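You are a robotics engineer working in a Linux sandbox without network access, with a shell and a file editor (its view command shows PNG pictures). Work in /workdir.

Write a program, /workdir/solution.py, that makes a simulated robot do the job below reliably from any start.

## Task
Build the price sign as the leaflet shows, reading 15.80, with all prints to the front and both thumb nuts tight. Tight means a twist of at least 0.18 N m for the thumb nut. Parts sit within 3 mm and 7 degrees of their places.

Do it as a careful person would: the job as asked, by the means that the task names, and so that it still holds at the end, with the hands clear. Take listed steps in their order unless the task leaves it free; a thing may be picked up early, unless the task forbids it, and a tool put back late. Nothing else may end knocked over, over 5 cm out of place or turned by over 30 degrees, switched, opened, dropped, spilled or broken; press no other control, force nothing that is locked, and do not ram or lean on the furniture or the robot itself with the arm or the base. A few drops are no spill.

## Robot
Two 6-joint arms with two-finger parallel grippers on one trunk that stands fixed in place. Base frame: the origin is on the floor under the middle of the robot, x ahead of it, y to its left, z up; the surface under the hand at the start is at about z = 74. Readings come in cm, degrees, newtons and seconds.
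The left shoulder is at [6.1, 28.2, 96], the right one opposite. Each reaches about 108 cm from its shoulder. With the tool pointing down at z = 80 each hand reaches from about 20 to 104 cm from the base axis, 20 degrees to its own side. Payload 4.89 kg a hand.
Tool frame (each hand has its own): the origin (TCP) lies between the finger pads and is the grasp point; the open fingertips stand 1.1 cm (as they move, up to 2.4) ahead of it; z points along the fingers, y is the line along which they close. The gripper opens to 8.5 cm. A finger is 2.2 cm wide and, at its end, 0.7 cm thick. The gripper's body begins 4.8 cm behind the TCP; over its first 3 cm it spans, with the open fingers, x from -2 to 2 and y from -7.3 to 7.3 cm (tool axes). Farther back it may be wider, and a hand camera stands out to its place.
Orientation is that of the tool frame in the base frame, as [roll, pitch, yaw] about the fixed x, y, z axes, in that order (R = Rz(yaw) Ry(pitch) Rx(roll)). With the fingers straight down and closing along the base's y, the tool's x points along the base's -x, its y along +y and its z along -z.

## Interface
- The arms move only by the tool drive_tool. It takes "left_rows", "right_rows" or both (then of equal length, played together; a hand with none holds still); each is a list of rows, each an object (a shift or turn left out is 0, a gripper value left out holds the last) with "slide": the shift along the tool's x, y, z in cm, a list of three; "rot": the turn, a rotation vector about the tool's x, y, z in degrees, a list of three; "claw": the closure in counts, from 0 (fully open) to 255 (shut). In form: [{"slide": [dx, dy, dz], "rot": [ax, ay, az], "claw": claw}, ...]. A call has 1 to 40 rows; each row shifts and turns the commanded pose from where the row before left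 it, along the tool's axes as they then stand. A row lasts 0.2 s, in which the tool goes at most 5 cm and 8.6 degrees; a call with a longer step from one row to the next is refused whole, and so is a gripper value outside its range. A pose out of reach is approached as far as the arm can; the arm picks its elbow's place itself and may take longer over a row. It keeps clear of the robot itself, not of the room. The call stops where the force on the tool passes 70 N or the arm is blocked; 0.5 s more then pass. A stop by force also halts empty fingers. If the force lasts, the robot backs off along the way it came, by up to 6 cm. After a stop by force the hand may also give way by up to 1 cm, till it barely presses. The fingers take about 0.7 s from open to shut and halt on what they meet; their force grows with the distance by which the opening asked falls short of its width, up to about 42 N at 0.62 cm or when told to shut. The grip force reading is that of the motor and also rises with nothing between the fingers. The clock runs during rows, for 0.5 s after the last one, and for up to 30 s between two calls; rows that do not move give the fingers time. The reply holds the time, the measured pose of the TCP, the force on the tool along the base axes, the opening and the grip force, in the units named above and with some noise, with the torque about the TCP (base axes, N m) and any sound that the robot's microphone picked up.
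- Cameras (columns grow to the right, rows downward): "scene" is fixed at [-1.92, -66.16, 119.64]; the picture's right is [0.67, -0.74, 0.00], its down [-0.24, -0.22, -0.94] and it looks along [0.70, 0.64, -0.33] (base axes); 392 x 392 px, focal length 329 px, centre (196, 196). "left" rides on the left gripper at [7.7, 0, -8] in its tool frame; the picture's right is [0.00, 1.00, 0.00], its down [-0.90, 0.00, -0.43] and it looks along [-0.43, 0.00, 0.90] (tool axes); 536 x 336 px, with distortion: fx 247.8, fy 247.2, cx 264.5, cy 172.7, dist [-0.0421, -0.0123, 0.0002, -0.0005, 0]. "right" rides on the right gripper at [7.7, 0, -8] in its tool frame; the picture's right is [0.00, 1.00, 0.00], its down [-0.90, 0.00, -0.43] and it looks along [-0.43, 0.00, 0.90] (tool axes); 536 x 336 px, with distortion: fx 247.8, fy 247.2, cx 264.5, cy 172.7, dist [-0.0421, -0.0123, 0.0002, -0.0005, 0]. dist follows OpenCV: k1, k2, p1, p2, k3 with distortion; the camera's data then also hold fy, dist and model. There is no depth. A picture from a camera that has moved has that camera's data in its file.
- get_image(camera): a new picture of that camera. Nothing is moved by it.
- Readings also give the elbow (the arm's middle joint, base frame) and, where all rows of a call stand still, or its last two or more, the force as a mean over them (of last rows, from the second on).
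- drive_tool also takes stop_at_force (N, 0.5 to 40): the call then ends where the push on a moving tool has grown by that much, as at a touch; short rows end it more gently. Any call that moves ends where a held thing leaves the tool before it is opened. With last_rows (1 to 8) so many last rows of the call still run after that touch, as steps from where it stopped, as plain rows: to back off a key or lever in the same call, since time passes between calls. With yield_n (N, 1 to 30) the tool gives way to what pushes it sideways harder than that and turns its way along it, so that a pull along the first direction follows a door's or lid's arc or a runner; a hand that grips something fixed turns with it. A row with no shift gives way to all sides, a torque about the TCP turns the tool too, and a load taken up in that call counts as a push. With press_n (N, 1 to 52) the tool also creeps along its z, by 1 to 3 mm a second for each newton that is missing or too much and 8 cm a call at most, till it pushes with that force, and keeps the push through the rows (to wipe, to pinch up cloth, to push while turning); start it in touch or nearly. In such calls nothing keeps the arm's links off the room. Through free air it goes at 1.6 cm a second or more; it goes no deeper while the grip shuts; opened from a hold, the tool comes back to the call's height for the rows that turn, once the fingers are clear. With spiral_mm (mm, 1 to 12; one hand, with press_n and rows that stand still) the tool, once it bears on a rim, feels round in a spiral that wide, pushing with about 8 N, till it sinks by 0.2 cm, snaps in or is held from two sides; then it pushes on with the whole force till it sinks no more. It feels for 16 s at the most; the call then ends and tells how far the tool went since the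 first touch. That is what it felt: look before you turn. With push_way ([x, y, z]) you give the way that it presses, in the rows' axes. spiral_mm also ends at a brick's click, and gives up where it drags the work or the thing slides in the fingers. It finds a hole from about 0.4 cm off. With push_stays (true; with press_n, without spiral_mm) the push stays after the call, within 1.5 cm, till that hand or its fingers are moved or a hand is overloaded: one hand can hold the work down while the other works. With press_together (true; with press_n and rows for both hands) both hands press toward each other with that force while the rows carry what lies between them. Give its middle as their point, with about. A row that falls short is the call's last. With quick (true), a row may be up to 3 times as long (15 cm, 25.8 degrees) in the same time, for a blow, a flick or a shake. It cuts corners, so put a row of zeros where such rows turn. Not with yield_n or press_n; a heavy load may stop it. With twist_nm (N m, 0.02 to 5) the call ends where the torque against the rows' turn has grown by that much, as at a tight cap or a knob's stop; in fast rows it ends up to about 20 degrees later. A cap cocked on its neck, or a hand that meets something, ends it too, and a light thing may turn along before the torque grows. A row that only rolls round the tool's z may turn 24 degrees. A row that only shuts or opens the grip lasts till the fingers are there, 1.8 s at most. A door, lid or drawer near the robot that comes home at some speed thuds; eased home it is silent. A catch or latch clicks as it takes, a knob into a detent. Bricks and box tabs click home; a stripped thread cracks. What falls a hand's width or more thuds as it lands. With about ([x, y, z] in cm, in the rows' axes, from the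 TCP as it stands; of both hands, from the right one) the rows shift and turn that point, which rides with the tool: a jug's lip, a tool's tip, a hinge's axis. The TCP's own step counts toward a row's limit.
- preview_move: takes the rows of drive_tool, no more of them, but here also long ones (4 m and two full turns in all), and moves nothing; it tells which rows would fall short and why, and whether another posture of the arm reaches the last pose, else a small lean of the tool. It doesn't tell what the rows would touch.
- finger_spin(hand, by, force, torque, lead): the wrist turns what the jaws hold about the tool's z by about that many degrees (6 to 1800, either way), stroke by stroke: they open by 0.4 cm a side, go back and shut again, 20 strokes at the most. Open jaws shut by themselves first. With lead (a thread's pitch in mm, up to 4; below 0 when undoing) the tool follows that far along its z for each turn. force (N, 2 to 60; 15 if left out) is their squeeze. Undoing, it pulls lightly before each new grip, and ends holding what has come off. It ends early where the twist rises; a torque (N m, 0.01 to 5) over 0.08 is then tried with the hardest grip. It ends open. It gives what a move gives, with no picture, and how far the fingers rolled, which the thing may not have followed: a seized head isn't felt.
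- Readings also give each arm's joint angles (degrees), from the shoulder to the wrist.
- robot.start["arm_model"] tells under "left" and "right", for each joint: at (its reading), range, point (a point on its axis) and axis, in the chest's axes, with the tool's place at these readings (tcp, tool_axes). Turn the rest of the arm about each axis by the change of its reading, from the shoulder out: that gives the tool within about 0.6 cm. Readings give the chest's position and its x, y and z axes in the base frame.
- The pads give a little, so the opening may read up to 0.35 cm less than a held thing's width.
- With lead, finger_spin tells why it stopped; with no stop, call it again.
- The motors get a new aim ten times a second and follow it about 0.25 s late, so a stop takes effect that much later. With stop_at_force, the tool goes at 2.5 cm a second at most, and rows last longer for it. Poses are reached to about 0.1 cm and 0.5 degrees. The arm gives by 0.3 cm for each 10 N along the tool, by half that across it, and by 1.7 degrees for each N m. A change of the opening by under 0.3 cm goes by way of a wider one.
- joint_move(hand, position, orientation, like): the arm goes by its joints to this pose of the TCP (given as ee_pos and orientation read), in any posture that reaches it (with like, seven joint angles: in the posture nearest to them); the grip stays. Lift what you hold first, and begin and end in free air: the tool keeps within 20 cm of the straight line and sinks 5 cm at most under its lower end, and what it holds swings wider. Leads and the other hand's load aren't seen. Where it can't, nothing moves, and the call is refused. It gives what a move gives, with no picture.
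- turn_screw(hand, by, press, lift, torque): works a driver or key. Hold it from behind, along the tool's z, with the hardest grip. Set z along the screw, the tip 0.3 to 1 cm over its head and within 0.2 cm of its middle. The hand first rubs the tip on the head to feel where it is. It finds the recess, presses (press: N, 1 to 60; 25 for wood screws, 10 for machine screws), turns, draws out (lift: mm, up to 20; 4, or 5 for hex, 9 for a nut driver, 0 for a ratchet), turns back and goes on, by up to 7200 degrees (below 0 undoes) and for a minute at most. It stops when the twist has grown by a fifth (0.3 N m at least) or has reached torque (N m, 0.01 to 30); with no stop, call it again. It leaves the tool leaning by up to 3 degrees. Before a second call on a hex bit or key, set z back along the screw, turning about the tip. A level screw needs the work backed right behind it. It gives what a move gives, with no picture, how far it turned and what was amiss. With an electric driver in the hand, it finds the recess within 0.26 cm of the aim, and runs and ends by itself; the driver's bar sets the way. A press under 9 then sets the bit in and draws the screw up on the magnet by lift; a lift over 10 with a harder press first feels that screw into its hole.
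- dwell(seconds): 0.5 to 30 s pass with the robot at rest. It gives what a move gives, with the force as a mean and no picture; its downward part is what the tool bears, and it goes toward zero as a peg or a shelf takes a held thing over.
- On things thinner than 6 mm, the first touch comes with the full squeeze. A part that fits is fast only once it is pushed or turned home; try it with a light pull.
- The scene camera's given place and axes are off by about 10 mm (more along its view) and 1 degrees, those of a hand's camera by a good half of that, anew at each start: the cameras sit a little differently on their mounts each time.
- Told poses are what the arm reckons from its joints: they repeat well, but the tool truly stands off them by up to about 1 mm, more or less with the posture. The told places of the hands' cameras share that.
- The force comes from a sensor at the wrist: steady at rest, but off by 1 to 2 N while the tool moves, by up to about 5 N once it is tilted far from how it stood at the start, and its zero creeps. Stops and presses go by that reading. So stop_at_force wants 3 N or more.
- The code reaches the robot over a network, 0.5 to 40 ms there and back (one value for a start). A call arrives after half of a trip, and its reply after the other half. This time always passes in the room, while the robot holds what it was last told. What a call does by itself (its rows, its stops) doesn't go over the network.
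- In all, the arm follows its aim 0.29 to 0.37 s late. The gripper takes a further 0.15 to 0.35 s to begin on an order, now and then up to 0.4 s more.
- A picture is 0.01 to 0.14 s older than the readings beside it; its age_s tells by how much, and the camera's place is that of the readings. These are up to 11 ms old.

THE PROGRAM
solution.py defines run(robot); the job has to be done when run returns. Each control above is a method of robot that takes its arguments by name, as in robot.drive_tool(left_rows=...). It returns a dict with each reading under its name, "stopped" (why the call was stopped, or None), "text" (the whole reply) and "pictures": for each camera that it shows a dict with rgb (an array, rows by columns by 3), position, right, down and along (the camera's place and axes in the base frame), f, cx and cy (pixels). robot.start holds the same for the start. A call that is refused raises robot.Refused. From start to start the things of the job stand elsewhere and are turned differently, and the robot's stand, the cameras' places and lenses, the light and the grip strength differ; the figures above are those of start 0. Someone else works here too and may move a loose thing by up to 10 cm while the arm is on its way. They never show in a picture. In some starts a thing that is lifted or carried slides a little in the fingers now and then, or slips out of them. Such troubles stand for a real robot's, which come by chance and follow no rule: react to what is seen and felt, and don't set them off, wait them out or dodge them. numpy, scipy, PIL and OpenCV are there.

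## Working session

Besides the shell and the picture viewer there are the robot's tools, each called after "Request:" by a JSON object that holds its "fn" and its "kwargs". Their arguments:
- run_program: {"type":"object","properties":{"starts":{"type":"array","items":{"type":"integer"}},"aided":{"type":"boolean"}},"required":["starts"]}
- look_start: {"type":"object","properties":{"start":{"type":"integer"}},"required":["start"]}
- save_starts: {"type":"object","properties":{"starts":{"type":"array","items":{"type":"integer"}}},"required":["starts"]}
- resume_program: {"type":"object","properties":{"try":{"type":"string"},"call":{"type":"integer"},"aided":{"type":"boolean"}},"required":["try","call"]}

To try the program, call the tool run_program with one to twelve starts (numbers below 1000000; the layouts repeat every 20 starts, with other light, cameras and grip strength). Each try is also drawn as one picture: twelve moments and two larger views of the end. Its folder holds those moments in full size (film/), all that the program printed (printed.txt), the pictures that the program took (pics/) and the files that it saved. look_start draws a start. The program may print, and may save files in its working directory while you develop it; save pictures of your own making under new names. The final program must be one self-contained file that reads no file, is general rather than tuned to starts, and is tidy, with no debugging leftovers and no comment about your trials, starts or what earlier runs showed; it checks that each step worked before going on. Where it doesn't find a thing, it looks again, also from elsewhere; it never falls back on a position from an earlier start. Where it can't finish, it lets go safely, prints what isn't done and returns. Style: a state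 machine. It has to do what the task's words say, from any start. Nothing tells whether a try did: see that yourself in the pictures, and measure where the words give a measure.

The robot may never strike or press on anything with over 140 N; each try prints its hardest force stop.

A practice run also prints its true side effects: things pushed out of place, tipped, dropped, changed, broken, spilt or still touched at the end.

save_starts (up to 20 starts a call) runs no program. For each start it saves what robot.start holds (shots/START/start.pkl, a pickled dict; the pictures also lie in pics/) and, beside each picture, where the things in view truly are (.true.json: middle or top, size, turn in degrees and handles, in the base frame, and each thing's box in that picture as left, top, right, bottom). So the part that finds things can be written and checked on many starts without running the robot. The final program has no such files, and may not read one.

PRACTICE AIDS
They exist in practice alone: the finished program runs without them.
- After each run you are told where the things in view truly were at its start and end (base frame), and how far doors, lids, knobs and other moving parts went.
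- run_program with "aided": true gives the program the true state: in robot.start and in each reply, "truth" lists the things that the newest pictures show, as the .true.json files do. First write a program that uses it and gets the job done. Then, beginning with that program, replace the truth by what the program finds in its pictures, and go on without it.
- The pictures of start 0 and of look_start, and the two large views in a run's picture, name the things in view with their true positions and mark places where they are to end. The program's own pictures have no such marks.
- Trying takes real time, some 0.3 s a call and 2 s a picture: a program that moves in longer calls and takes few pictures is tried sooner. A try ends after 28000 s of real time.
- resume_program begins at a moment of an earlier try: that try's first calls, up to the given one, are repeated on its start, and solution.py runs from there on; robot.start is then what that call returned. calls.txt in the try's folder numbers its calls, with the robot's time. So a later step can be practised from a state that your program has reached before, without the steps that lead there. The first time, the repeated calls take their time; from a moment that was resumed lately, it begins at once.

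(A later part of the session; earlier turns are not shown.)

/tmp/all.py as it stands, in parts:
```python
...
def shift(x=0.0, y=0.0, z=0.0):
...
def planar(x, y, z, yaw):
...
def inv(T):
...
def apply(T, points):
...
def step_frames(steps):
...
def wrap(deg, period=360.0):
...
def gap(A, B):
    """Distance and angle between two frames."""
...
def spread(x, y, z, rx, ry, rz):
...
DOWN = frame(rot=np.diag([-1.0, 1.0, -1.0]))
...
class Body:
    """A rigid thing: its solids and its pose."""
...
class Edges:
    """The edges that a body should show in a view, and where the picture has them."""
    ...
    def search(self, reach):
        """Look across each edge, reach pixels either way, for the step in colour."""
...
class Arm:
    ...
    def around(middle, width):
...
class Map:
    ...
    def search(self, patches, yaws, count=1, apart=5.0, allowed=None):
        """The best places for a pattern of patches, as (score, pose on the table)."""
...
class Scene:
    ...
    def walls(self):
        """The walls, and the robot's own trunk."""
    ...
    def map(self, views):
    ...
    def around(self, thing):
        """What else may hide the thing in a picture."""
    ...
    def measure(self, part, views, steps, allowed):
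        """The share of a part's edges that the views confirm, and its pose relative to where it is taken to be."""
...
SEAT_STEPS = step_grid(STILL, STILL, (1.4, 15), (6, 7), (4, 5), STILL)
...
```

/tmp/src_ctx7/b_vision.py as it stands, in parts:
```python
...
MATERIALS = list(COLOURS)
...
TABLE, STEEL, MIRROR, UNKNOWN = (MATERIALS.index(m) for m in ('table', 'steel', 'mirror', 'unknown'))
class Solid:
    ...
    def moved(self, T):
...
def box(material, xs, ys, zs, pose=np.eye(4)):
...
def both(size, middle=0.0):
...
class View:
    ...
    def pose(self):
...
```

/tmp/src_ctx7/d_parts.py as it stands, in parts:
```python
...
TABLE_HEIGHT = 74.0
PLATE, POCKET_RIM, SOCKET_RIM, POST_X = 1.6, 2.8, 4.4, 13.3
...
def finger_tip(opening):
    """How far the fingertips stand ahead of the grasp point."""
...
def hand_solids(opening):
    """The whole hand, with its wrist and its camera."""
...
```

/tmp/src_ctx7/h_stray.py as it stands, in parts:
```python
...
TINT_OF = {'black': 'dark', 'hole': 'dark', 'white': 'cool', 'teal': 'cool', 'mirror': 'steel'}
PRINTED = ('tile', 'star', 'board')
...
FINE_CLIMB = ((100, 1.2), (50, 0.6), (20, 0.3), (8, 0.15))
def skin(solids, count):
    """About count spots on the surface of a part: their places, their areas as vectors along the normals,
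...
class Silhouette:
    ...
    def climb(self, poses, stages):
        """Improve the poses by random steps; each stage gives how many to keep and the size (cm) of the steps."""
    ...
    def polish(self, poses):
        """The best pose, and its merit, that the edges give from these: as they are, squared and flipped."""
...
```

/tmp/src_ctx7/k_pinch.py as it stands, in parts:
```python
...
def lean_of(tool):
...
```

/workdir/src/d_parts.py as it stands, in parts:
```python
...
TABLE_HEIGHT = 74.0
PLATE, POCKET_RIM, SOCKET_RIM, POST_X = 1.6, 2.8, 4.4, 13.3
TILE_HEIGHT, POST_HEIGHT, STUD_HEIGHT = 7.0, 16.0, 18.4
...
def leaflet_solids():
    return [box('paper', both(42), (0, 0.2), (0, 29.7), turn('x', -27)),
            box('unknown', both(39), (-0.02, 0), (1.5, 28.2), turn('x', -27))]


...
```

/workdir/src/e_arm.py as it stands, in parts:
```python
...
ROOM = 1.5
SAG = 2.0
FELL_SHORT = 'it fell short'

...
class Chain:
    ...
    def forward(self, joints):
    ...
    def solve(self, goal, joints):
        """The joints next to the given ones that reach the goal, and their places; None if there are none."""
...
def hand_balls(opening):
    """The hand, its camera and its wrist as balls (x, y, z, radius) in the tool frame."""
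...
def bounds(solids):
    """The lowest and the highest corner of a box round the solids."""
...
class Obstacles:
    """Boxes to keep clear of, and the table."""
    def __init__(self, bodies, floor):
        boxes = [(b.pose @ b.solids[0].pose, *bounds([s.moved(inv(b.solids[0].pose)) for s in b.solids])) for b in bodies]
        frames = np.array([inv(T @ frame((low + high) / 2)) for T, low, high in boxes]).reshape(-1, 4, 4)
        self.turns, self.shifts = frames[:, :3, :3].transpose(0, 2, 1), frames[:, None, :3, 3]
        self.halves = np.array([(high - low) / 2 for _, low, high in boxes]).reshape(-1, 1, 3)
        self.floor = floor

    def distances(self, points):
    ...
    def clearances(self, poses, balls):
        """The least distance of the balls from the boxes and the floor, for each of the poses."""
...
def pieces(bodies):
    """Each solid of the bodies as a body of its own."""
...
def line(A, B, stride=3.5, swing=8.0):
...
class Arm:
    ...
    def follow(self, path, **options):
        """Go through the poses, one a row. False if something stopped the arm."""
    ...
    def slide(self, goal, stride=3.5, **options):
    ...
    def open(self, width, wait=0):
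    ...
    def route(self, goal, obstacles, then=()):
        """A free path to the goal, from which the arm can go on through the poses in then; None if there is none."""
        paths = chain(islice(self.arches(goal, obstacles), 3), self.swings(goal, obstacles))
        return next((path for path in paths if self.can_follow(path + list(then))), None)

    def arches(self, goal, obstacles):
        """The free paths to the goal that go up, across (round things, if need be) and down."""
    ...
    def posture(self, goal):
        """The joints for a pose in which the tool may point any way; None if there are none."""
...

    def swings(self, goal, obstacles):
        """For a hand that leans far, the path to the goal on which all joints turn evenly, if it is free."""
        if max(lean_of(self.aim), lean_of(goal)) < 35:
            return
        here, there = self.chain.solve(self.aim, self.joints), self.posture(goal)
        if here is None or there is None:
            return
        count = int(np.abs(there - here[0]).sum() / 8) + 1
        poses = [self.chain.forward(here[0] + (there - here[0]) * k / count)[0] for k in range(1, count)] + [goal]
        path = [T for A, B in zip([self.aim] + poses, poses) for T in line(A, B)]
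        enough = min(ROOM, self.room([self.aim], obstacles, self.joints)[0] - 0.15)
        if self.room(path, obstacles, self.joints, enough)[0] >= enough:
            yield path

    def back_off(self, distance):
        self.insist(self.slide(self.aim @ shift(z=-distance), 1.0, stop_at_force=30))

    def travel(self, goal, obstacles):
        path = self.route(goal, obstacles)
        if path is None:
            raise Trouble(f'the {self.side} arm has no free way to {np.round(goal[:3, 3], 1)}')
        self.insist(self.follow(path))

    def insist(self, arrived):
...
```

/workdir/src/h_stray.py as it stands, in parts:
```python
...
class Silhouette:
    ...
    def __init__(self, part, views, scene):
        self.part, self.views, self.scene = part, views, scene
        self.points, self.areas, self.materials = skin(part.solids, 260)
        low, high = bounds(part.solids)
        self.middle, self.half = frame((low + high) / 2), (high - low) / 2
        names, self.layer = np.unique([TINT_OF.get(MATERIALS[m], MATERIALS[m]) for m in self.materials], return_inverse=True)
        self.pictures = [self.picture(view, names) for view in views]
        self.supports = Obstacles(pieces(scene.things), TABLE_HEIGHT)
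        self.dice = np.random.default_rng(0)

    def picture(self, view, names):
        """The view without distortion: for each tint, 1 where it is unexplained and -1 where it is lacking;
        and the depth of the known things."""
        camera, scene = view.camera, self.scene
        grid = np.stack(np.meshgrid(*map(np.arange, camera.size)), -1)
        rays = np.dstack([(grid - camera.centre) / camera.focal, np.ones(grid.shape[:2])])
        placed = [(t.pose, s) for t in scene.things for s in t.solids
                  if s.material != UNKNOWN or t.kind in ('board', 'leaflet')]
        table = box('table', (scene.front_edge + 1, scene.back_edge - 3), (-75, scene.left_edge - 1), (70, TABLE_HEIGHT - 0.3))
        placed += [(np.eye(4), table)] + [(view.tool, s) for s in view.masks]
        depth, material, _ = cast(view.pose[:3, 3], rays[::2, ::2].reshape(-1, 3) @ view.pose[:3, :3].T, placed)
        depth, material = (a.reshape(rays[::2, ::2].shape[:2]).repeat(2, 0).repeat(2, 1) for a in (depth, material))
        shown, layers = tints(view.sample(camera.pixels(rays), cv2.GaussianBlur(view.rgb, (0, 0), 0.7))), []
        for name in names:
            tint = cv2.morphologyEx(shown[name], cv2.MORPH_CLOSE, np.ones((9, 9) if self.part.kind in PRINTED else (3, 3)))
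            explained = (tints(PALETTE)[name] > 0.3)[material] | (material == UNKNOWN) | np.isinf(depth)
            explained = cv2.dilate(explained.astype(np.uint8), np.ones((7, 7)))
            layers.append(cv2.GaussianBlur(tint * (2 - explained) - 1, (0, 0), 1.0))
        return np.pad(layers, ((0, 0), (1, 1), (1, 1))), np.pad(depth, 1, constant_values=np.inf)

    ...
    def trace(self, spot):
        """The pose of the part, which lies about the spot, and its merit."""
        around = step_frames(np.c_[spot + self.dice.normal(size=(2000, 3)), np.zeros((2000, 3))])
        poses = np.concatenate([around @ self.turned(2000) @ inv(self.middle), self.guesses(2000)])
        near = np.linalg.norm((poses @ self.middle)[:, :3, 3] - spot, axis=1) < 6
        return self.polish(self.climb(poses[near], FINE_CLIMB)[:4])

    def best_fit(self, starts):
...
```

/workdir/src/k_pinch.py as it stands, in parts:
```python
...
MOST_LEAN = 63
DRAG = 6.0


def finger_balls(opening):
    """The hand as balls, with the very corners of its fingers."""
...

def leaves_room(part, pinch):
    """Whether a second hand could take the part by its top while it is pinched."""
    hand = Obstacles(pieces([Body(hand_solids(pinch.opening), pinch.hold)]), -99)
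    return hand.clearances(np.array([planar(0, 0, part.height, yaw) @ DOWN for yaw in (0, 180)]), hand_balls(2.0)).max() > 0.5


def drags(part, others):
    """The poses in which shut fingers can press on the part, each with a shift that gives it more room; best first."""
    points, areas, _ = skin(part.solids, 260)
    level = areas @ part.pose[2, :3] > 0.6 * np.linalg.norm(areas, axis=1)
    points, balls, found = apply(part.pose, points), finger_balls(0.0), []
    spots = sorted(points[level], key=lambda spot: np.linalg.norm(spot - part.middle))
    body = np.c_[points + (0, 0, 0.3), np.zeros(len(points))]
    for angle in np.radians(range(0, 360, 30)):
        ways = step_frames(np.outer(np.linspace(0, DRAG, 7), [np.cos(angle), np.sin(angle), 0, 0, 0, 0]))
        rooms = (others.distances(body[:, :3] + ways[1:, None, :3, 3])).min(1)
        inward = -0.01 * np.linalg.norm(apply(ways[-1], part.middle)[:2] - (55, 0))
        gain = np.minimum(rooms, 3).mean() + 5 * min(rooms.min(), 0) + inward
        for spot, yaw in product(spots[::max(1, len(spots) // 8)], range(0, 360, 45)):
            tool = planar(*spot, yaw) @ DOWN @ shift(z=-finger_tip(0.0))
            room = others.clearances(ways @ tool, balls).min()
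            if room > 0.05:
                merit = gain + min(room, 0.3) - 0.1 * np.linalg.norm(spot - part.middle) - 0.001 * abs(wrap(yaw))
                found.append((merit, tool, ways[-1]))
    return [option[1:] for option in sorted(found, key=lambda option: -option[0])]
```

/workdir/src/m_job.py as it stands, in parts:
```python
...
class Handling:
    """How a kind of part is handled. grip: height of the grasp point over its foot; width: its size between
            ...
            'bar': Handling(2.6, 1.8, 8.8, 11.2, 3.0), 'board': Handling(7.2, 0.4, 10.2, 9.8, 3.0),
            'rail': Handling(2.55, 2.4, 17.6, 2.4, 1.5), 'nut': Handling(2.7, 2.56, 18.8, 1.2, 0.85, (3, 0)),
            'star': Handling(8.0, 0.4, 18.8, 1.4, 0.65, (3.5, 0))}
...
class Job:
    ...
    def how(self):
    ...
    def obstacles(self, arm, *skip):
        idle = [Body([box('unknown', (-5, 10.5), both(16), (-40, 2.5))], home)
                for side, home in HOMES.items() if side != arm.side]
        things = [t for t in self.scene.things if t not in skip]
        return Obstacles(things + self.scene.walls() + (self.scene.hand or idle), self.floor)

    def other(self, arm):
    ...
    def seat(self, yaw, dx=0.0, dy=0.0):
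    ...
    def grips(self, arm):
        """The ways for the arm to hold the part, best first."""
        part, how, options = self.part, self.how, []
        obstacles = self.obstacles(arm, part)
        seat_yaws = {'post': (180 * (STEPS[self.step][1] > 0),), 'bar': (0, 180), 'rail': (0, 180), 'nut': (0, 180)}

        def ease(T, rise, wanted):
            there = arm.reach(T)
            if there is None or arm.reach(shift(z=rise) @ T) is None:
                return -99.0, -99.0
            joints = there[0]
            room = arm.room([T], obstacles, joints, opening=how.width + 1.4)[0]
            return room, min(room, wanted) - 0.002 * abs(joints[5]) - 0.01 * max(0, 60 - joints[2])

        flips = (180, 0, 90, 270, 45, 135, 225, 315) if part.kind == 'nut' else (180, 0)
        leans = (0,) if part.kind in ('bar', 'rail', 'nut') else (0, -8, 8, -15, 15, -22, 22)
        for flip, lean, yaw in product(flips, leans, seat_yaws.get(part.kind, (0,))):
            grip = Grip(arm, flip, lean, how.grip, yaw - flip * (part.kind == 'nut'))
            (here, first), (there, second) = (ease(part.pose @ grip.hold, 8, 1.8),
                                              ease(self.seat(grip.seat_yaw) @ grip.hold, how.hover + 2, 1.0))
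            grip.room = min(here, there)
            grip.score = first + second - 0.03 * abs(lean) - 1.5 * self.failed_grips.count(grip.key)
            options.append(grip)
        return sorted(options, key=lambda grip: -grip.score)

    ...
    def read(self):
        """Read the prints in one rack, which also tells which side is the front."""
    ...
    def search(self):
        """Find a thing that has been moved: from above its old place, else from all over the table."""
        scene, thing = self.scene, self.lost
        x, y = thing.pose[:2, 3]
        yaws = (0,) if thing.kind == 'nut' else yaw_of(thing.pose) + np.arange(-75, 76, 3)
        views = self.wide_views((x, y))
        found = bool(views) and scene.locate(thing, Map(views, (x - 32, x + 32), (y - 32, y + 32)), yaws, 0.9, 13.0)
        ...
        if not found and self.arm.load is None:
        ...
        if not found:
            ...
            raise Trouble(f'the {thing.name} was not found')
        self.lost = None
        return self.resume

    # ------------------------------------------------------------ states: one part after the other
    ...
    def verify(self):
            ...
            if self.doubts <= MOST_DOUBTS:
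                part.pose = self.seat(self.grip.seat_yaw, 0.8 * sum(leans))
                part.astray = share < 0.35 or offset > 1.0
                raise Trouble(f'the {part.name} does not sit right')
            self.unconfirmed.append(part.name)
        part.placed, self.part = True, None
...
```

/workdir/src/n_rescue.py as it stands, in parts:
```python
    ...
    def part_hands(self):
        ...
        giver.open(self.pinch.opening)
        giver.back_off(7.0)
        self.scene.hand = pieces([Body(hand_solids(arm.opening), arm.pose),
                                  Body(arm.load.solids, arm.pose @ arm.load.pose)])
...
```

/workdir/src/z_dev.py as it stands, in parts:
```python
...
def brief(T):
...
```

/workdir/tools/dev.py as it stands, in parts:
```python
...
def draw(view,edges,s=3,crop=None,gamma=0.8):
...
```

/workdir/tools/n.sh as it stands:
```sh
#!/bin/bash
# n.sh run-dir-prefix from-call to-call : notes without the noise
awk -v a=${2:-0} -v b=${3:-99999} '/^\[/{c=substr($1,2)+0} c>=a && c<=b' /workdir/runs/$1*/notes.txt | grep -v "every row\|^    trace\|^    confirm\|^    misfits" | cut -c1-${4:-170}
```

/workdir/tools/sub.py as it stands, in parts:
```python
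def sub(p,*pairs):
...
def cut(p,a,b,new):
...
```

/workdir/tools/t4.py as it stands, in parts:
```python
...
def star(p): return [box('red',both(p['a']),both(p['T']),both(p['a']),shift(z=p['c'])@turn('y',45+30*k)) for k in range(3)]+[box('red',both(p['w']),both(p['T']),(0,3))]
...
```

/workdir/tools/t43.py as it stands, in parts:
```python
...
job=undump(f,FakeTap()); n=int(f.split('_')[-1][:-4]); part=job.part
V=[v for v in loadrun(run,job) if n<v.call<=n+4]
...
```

View /workdir/v/star.png

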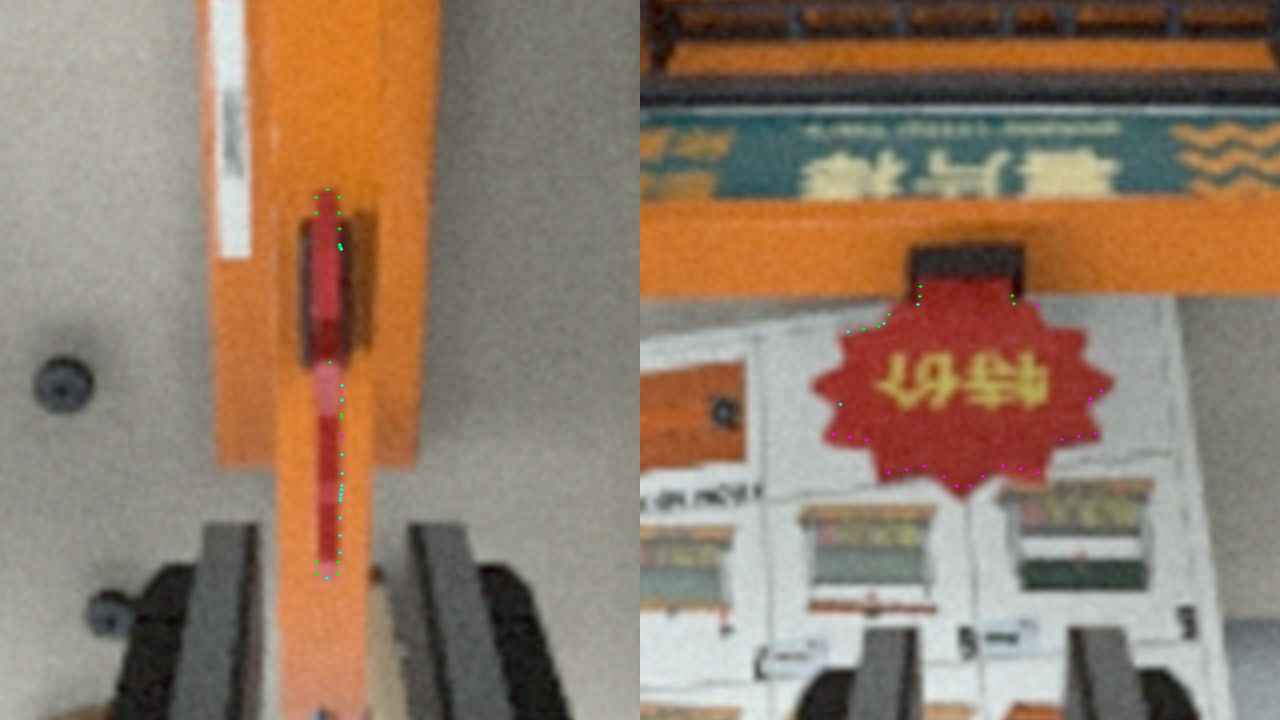

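```bash
cd /workdir; cat >> tools/t43.py <<'E'
print([brief(v.slip) for v in V])
whole=job.scene.whole(job.base)
E=[Edges(v,whole,job.scene.around(job.base)) for v in V]
for e in E: e.search(3)
cv2.imwrite('/workdir/v/star.png',draw(V[1],E,3))
for v in V: v.slip=np.eye(4)
print(brief(job.scene.measure(part,V,SEAT_STEPS,spread(0.15, 0.1, 0.5, 2, 1.5, 1))[1]))
for t in V[1].truth:
    if t['name'] in ('sign base','top rail','offer star','name board'): print(t)
print(brief(job.base.pose),brief(part.pose))
E
python tools/t43.py | tail -8
```

```text
       [ 0.   ,  0.   ,  0.   ,  1.   ]]))
[array([ 0.02, -0.  ,  0.03, -0.05, -0.11,  0.21]), array([-0.06,  0.02, -0.01, -0.  ,  0.25,  0.18])]
[ 0.04  0.    0.34  0.26 -0.09  0.53]
{'name': 'sign base', 'centre': [71.0, -3.0, 76.2], 'size': [30.4, 9.0, 4.4], 'yaw': -88.0, 'tilt': 0, 'foot_top_z': [74.0, 78.4]}
{'name': 'name board', 'centre': [71.0, -3.1, 87.8], 'size': [25.6, 0.4, 7.2], 'yaw': -88.0, 'tilt': 0, 'foot_top_z': [84.2, 91.4]}
{'name': 'top rail', 'centre': [71.0, -3.1, 92.9], 'size': [29.2, 2.4, 2.6], 'yaw': -88.0, 'tilt': 0, 'foot_top_z': [91.6, 94.2]}
{'name': 'offer star', 'centre': [71.0, -3.1, 97.2], 'size': [7.2, 0.4, 8.8], 'yaw': -88.0, 'tilt': 0, 'foot_top_z': [92.8, 101.6]}
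[ 71.    -3.07  74.     0.     0.   -88.31] [ 71.    -3.07  92.8    0.     0.   -88.31]
```

View /workdir/v/star.png

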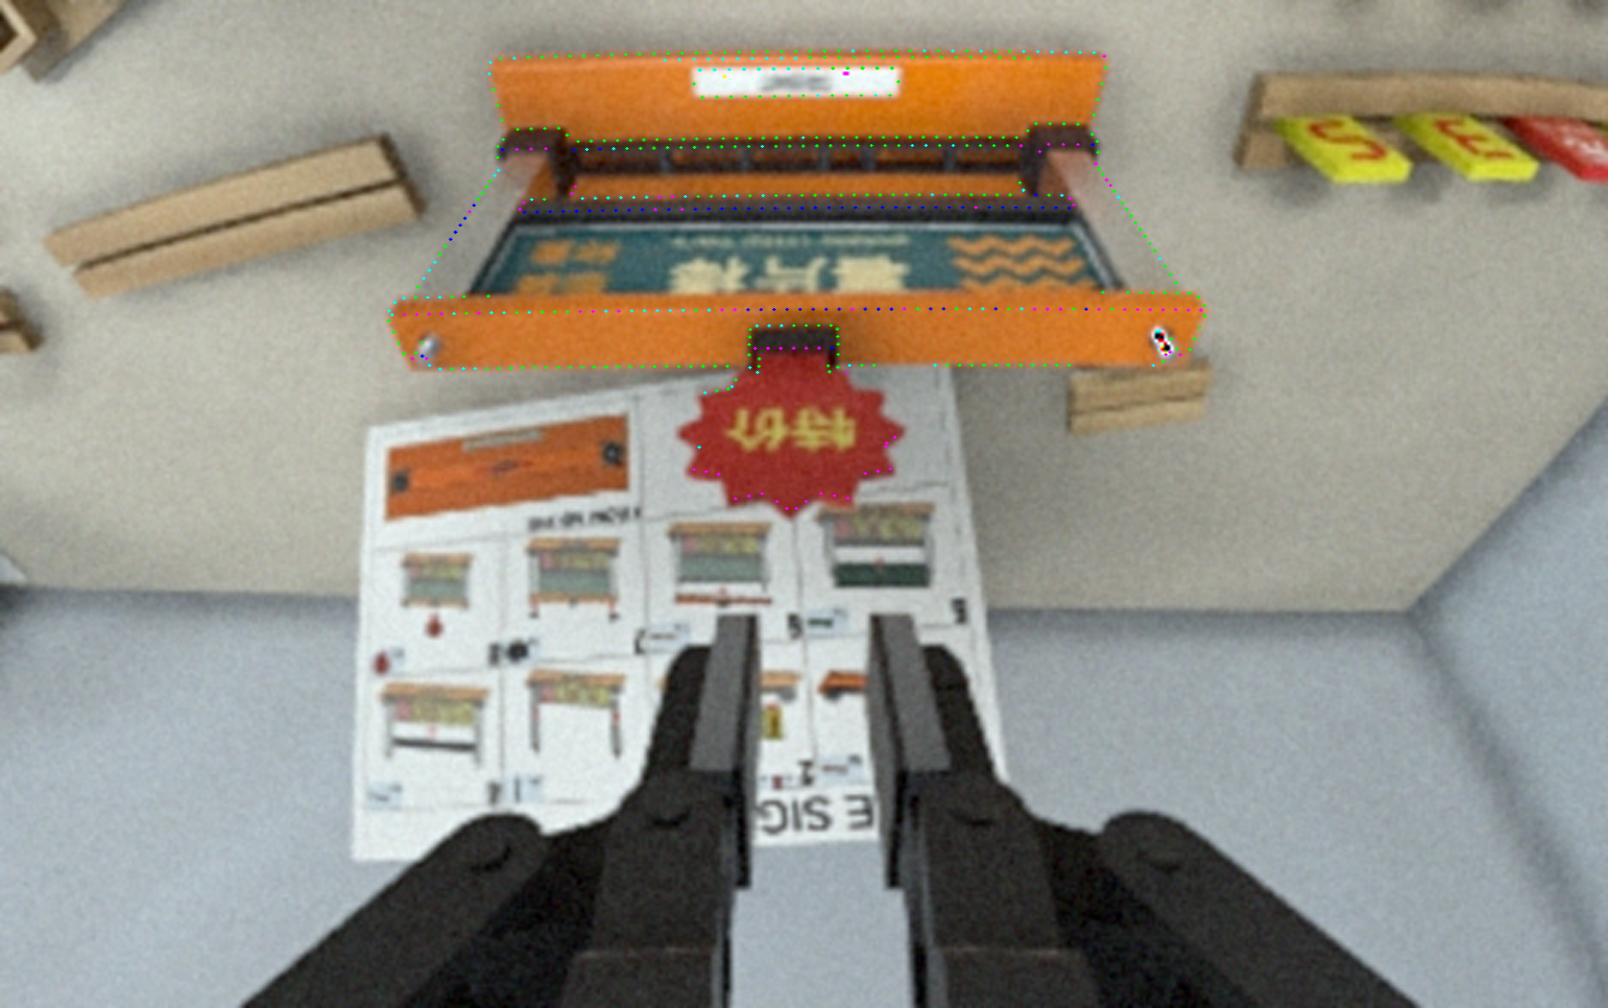

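```bash
cd /workdir; sed -n 1,38p src/b_vision.py; sed -n 106,179p src/b_vision.py
```

```text
# ---------------------------------------------------------------- shapes and pictures

COLOURS = {
    'table': (150, 143, 130), 'orange': (205, 100, 25), 'black': (52, 54, 58),
    'yellow': (175, 165, 30), 'red': (170, 30, 30), 'white': (195, 195, 195),
    'wood': (145, 115, 72), 'teal': (25, 70, 70), 'steel': (165, 172, 184), 'mirror': (200, 187, 168),
    'brass': (125, 100, 35), 'paper': (280, 280, 292), 'hole': (20, 14, 10), 'unknown': (0, 0, 0),
}
MATERIALS = list(COLOURS)
PALETTE = np.array([COLOURS[m] for m in MATERIALS], float)
TABLE, STEEL, MIRROR, UNKNOWN = (MATERIALS.index(m) for m in ('table', 'steel', 'mirror', 'unknown'))


class Solid:
    """A box, or a cylinder about its z, in the frame of a part."""

    def __init__(self, material, pose, half, is_round=False):
        self.material, self.pose = MATERIALS.index(material), pose
        self.half, self.is_round = np.asarray(half, float), is_round

    def moved(self, T):
        return Solid(MATERIALS[self.material], T @ self.pose, self.half, self.is_round)


def box(material, xs, ys, zs, pose=np.eye(4)):
    ends = np.sort(np.array([xs, ys, zs], float), axis=1)
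    return Solid(material, pose @ frame(ends.mean(1)), (ends[:, 1] - ends[:, 0]) / 2)


def rod(material, x, y, radius, zs):
    return Solid(material, shift(x, y, np.mean(zs)), (radius, radius, abs(zs[1] - zs[0]) / 2), True)


def both(size, middle=0.0):
    return middle - size / 2, middle + size / 2

class Camera:
    """The lens of a hand camera, and its mount as far as it is known."""

    def __init__(self, picture, mount):
        self.focal = np.array([picture['f'], picture.get('fy', picture['f'])], float)
        self.centre = np.array([picture['cx'], picture['cy']], float) - 0.5
        self.dist = np.array(picture.get('dist', np.zeros(5)), float)
        self.size = np.array(picture['rgb'].shape[1::-1])
        self.mount = mount
        self.gain, self.balanced = np.ones(3, np.float32), False

    def balance(self, views, gain):
        """Scale the colours of these views and of all later ones."""
        self.gain, self.balanced = np.float32(gain), True
        for view in views:
            view.rgb *= self.gain

    def bend(self, p):
        k1, k2, p1, p2, k3 = self.dist
        x, y = p[..., 0], p[..., 1]
        r2 = np.minimum(x * x + y * y, 2.5)
        gain = 1 + r2 * (k1 + r2 * (k2 + r2 * k3))
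        return np.stack([x * gain + 2 * p1 * x * y + p2 * (r2 + 2 * x * x),
                         y * gain + p1 * (r2 + 2 * y * y) + 2 * p2 * x * y], -1)

    def pixels(self, points):
        z = np.maximum(points[..., 2:], 1e-3)
        return np.clip(self.bend(points[..., :2] / z), -50, 50) * self.focal + self.centre

    def rays(self, pixels):
        seen = (np.asarray(pixels, float) - self.centre) / self.focal
        p = seen.copy()
        for _ in range(8):
            p += seen - self.bend(p)
        return np.concatenate([p, np.ones_like(p[..., :1])], -1)

    def inside(self, pixels, margin=0.0):
        return ((pixels >= margin) & (pixels <= self.size - 1 - margin)).all(-1)


class View:
    """One picture, the pose of the tool that took it, and the solids (tool frame) that hide part of it."""

    def __init__(self, camera, rgb, tool, masks):
        self.camera, self.tool, self.masks = camera, tool, masks
        self.rgb = np.asarray(rgb, np.float32) * camera.gain
        self.slip = np.eye(4)

    @property
    def pose(self):
        return self.tool @ self.slip @ self.camera.mount

    @cached_property
    def gradient(self):
        smooth = cv2.GaussianBlur(self.rgb, (0, 0), 0.9)
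        return np.concatenate([np.gradient(smooth, axis=1), np.gradient(smooth, axis=0)], -1)

    def pixels(self, points):
        return self.camera.pixels(apply(inv(self.pose), points))

    def rays(self, pixels):
        return self.camera.rays(pixels) @ self.pose[:3, :3].T

    def on_level(self, pixels, z):
        eye, rays = self.pose[:3, 3], self.rays(pixels)
        return eye + rays * ((z - eye[2]) / np.minimum(rays[..., 2:], -1e-3))

    def sample(self, pixels, image=None):
        image = self.rgb if image is None else image
        flat = np.asarray(pixels, np.float32).reshape(-1, 2)
        grid = np.zeros((len(flat) // 1024 + 1, 1024, 2), np.float32)
        grid.reshape(-1, 2)[:len(flat)] = flat
        out = cv2.remap(image, grid, None, cv2.INTER_LINEAR, borderMode=cv2.BORDER_REPLICATE)
        return out.reshape((-1,) + image.shape[2:])[:len(flat)].reshape(np.shape(pixels)[:-1] + image.shape[2:])
```

```bash
cd /workdir; cat tools/t29.py | head -50; python - <<'E'
exec(open('/workdir/tools/sub.py').read())
sub('src/b_vision.py',"'paper': (280, 280, 292), 'hole': (20, 14, 10), 'unknown': (0, 0, 0),","'paper': (280, 280, 292), 'figures': (280, 280, 292), 'hole': (20, 14, 10),\n    'unknown': (0, 0, 0),",
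"TABLE, STEEL, MIRROR, UNKNOWN = (MATERIALS.index(m) for m in ('table', 'steel', 'mirror', 'unknown'))","TABLE, STEEL, MIRROR, FIGURES, UNKNOWN = map(MATERIALS.index, ('table', 'steel', 'mirror', 'figures', 'unknown'))")
cut('src/b_vision.py','    def on_level','    def sample','')
sub('src/d_parts.py',"box('unknown', both(39)","box('figures', both(39)","PLATE, POCKET_RIM, SOCKET_RIM, POST_X = 1.6, 2.8, 4.4, 13.3","PLATE, POST_X = 1.6, 13.3")
sub('src/h_stray.py','''        placed = [(t.pose, s) for t in scene.things for s in t.solids
                  if s.material != UNKNOWN or t.kind in ('board', 'leaflet')]
        table = box('table', (scene.front_edge + 1, scene.back_edge - 3), (-75, scene.left_edge - 1), (70, TABLE_HEIGHT - 0.3))
''','''        placed = [(t.pose, s) for t in scene.things for s in t.solids if s.material != UNKNOWN or t.kind == 'board']
        table = box('table', (scene.front_edge + 1, scene.back_edge - 3), (-75, scene.left_edge - 1),
                    (70, TABLE_HEIGHT - 0.3))
''',
"(material == UNKNOWN) | np.isinf(depth)","np.isin(material, (FIGURES, UNKNOWN)) | np.isinf(depth)",
'''        for name in names:
            tint = cv2.morphologyEx(shown[name], cv2.MORPH_CLOSE, np.ones((9, 9) if self.part.kind in PRINTED else (3, 3)))
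''','''        gaps = np.ones((9, 9) if self.part.kind in PRINTED else (3, 3))
        for name in names:
            tint = cv2.morphologyEx(shown[name], cv2.MORPH_CLOSE, gaps)
''',
'''        names, self.layer = np.unique([TINT_OF.get(MATERIALS[m], MATERIALS[m]) for m in self.materials], return_inverse=True)
''','''        names = [TINT_OF.get(MATERIALS[m], MATERIALS[m]) for m in self.materials]
        names, self.layer = np.unique(names, return_inverse=True)
''',
'''        return self.polish(self.climb(poses[near], FINE_CLIMB)[:4])
''','''        expected = [self.part.pose] if np.linalg.norm(self.part.middle - spot) < 6 else []
        return self.polish([*self.climb(poses[near], FINE_CLIMB)[:4], *expected])
''')
sub('src/m_job.py',
'''        things = [t for t in self.scene.things if t not in skip]
        return Obstacles(things + self.scene.walls() + (self.scene.hand or idle), self.floor)
''','''        bodies = self.scene.things + self.scene.walls() + (self.scene.hand or idle)
        return Obstacles([body for body in bodies if body not in skip], self.floor)
''',
'''        obstacles = self.obstacles(arm, part)
        seat_yaws''','''        now, later = self.obstacles(arm, part), self.obstacles(arm, part, *self.scene.hand)
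        seat_yaws''',
"def ease(T, rise, wanted):","def ease(T, obstacles, rise, wanted):",
'''            (here, first), (there, second) = (ease(part.pose @ grip.hold, 8, 1.8),
                                              ease(self.seat(grip.seat_yaw) @ grip.hold, how.hover + 2, 1.0))
''','''            here, first = ease(part.pose @ grip.hold, now, 8, 1.8)
            there, second = ease(self.seat(grip.seat_yaw) @ grip.hold, later, how.hover + 2, 1.0)
''',
"Handling(2.55, 2.4, 17.6, 2.4, 1.5)","Handling(2.55, 2.4, 17.6, 2.4, 1.0)",
'''        self.lost = None
        return self.resume
''','''        if self.resume == 'choose' and self.part and self.setbacks > 1:
            self.part.astray |= np.linalg.norm(thing.pose[:2, 3] - (x, y)) < 1
        self.lost = None
        return self.resume
''',
'''                part.pose = self.seat(self.grip.seat_yaw, 0.8 * sum(leans))
                part.astray = share < 0.35 or offset > 1.0
''','''                part.astray = share < 0.35 or offset > 1.0
                part.pose = part.pose @ miss if part.astray else self.seat(self.grip.seat_yaw, 0.8 * sum(leans))
''')
cut('src/e_arm.py','    def swings','    def back_off','''    def swings(self, goal, obstacles):
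        """For a hand that leans far: the free paths by evenly turning joints to the goal, or to above it and down."""
        here = self.chain.solve(self.aim, self.joints)
        if here is None or max(lean_of(self.aim), lean_of(goal)) < 35:
            return
        enough = min(ROOM, self.room([self.aim], obstacles, self.joints)[0] - 0.15)
        for rise, shares in product((0, 10, 22), SWING_ORDERS):
            there = self.posture(shift(z=rise) @ goal)
            if there is not None:
                via = here[0] + (there - here[0]) * shares
                turns = [joints for A, B in ((here[0], via), (via, there))
                         for joints in np.linspace(A, B, int(np.abs(B - A).sum() / 8) + 2)[1:]]
                poses = [self.chain.forward(joints)[0] for joints in turns] + [goal]
                path = [T for A, B in zip([self.aim] + poses, poses) for T in line(A, B)]
                if self.room(path, obstacles, self.joints, enough)[0] >= enough:
                    yield path

''')
sub('src/e_arm.py','''FELL_SHORT = ''','''SWING_ORDERS = ((0.5, 0.5, 0.5, 0.5, 0.5, 0.5), (0.6, 0, 0, 0, 0, 0), (0, 1, 1, 1, 1, 1))
FELL_SHORT = ''',
"chain(islice(self.arches(goal, obstacles), 3), self.swings(goal, obstacles))","chain(islice(self.arches(goal, obstacles), 3), islice(self.swings(goal, obstacles), 3))",
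'''        self.insist(self.follow(path))
''','''        self.insist(self.follow(path) or gap(self.pose, goal)[0] < 2.5)
''',
'''        boxes = [(b.pose @ b.solids[0].pose, *bounds([s.moved(inv(b.solids[0].pose)) for s in b.solids])) for b in bodies]
''','''        boxes = [(b.pose @ b.solids[0].pose, *bounds([s.moved(inv(b.solids[0].pose)) for s in b.solids]))
                 for b in bodies]
''')
sub('src/n_rescue.py','''        giver.back_off(7.0)
''','''        giver.slide(giver.aim @ shift(z=-7), 1.0, stop_at_force=30)
        arm.slide(shift(z=4) @ arm.aim, 1.0, stop_at_force=12)
''')
cut('src/k_pinch.py','def leaves_room',None,'''def leaves_room(part, pinch):
    """Whether a second hand could take the part by its top while it is pinched."""
    hand = Obstacles(pieces([Body(hand_solids(pinch.opening), pinch.hold)]), -99)
    tools = np.array([planar(0, 0, part.height, yaw) @ DOWN for yaw in (0, 180)])
    return hand.clearances(tools, hand_balls(2.0)).max() > 0.5


def drags(part, others):
    """The poses in which shut fingers can press on the part, each with a shift that gives it more room; best first."""
    points, areas, _ = skin(part.solids, 260)
    level = areas @ part.pose[2, :3] > 0.6 * np.linalg.norm(areas, axis=1)
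    points, balls, found = apply(part.pose, points), finger_balls(0.0), []
    spots = sorted(points[level], key=lambda spot: np.linalg.norm(spot - part.middle))
    for angle, length in product(np.radians(range(0, 360, 30)), (6, 12)):
        ways = step_frames(np.outer(np.linspace(0, length, 9), [np.cos(angle), np.sin(angle), 0, 0, 0, 0]))
        rooms = others.distances(points + (0, 0, 0.3) + ways[1:, None, :3, 3])
        outward = np.linalg.norm(apply(ways[-1], part.middle)[:2] - (55, 0))
        gain = np.minimum(rooms[-1], 3).mean() + 5 * min(rooms.min(), 0) - 0.01 * (outward + length)
        for spot, yaw in product(spots[::max(1, len(spots) // 8)], range(0, 360, 45)):
            tool = planar(*spot, yaw) @ DOWN @ shift(z=-finger_tip(0.0))
            room = others.clearances(ways @ tool, balls).min()
            if room > 0.05:
                merit = gain + min(room, 0.3) - 0.1 * np.linalg.norm(spot - part.middle) - 0.001 * abs(wrap(yaw))
                found.append((merit, tool, ways[-1]))
    return [option[1:] for option in sorted(found, key=lambda option: -option[0])]
''')
sub('src/k_pinch.py','DRAG = 6.0\n','')
E
tools/n.sh 027_start131 195 256 200 | head -50
```

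```text
exec(open('/workdir/tools/dev.py').read())
from collections import defaultdict
rng=np.random.default_rng(0); R=defaultdict(list)
def resolid(job):
    for t in job.scene.things: t.solids=tile_solids(t.name) if t.kind=='tile' else SHAPES[t.kind]()
for run in sys.argv[1:]:
    job0,V=fullviews(run)
    for f in sorted(glob.glob(f'runs/{run}/state_grasp_*.pkl')):
        n=int(f.split('_')[-1][:-4]); job=undump(f,FakeTap()); resolid(job); part=job.part; S=job.scene
        a=[v for v in V if v.call<=n and v.label.startswith('find')][-1]; b=[v for v in V if v.call<=n and v.label.startswith('approach')][-1]
        ts=truths(b,part.name) or truths(a,part.name)
        if not ts: continue
        was=part.root.pose
        S.move(part.root,was@planar(*rng.normal(0,.3,2),0,rng.normal(0,1.5)))
        s1=S.refine(part.root,[a],1.2)
        body=S.whole(part.root); a.slip=np.eye(4); b.slip=np.eye(4)
        fit=Fit([a,b],{body:spread(1,1,.05,.1,.1,3)},S.around(part.root),slip=POSE_DOUBT,reaches=(5,3,2.5))
        s2=[fit.support(body,v) for v in (a,b)]
        told=b.tool@inv(b.slip)@inv(b.tool)@body.pose; S.move(part.root,planar(*told[:3,3],yaw_of(told)))
        t=min(ts,key=lambda t:np.linalg.norm(np.array(t['centre'][:2])-part.pose[:2,3])); e=(inv(part.pose)@true_pose(t)); a.slip=np.eye(4); b.slip=np.eye(4)
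        false=[]
        for k in range(2):
            d=rng.uniform(2.5,9); ang=rng.uniform(0,6.28)
            S.move(part.root,was@planar(d*np.cos(ang),d*np.sin(ang),0,rng.normal(0,8))); sf=S.refine(part.root,[a],1.2)
            false.append(sf if gap(was,part.root.pose)[0]>.5 else 0)
        R[part.kind].append([s1,*s2,e[0,3],e[1,3],0 if part.kind=='nut' else wrap(yaw_of(e),180),max(false)])
for k,r in R.items():
    r=np.array(r); print(f'{k:6s} n={len(r):2d} find min {r[:,0].min():.2f} med {np.median(r[:,0]):.2f} | both min {r[:,1].min():.2f} {r[:,2].min():.2f} | rms x {np.sqrt((r[:,3]**2).mean()):.3f} y {np.sqrt((r[:,4]**2).mean()):.3f} yaw {np.sqrt((r[:,5]**2).mean()):.2f} max {np.abs(r[:,3:5]).max():.2f} | false',np.sort(r[:,6])[::-1][:4].round(2))
[201] 303s examine board
    merit 3 0.53
[211] 319s examine board
    SETBACK examine the board was not found
[211] 319s withdraw board
[213] 323s choose board
[213] 323s recover board
    leads [ 75.32 -64.98  74.8    0.51] [ 48.12 -68.09  79.22   0.33] [ 47.14 -68.8   74.61   0.32] [ 47.9  -67.55  78.17   0.17] [ 59.87 -53.76  97.29   0.13] [ 61.72 -50.9   90.53   0.11] [ 76.93 -3
[243] 352s examine board
    merit 3 0.62
    orient [0.39 0.83 0.   0.  ]
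    TRACED 253 board at [ 75.1 -36.4  78.4] tilt 0 True err [-0.03  0.06 -0.04] tilt 0
[253] 375s approach board
    above ('right', 180, 0, 0) 3.71 0.49 0.99 err -0.05 -0.00 -0.04 yaw -0.0 tilt 0
```

```bash
cd /workdir && ls && wc -l src/*.py && cat build.sh final.sh
```

```text
build.sh
drops.py
final.sh
lib0.py
pics
runs
shots
solution.py
src
start0
tools
v
x1.py
    81 src/a_geom.py
   176 src/b_vision.py
   198 src/c_fit.py
   101 src/d_parts.py
   365 src/e_arm.py
   123 src/f_map.py
   278 src/g_scene.py
   215 src/h_stray.py
   141 src/k_pinch.py
   576 src/m_job.py
   273 src/n_rescue.py
    28 src/p_end.py
   153 src/z_dev.py
  2708 total
#!/bin/bash
# build.sh [resume-state] [stop-expression] [extra file]
cd /workdir
{ cat src/[a-w]_*.py; cat src/z_dev.py; [ -n "$3" ] && cat $3
echo "RESUME = '$1'"; echo "STOP = lambda job: ${2:-False}"; echo "DUMP = ('choose', 'carry', 'insert', 'recover', 'verify', 'tighten', 'put_back', 'search', 'inventory', 'grasp', 'rescue', 'examine', 'set_down', 'hand_over', 'drag', 'offer', 'part_hands')"; } > solution.py
python tools/lint.py solution.py; python -c "import ast;ast.parse(open('solution.py').read())"
#!/bin/bash
# final.sh: the program without the development lines -> solution.py
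cd /workdir; python tools/strip.py > solution.py && python tools/lint.py solution.py x && python -c "import ast;ast.parse(open('solution.py').read())" && wc solution.py
```

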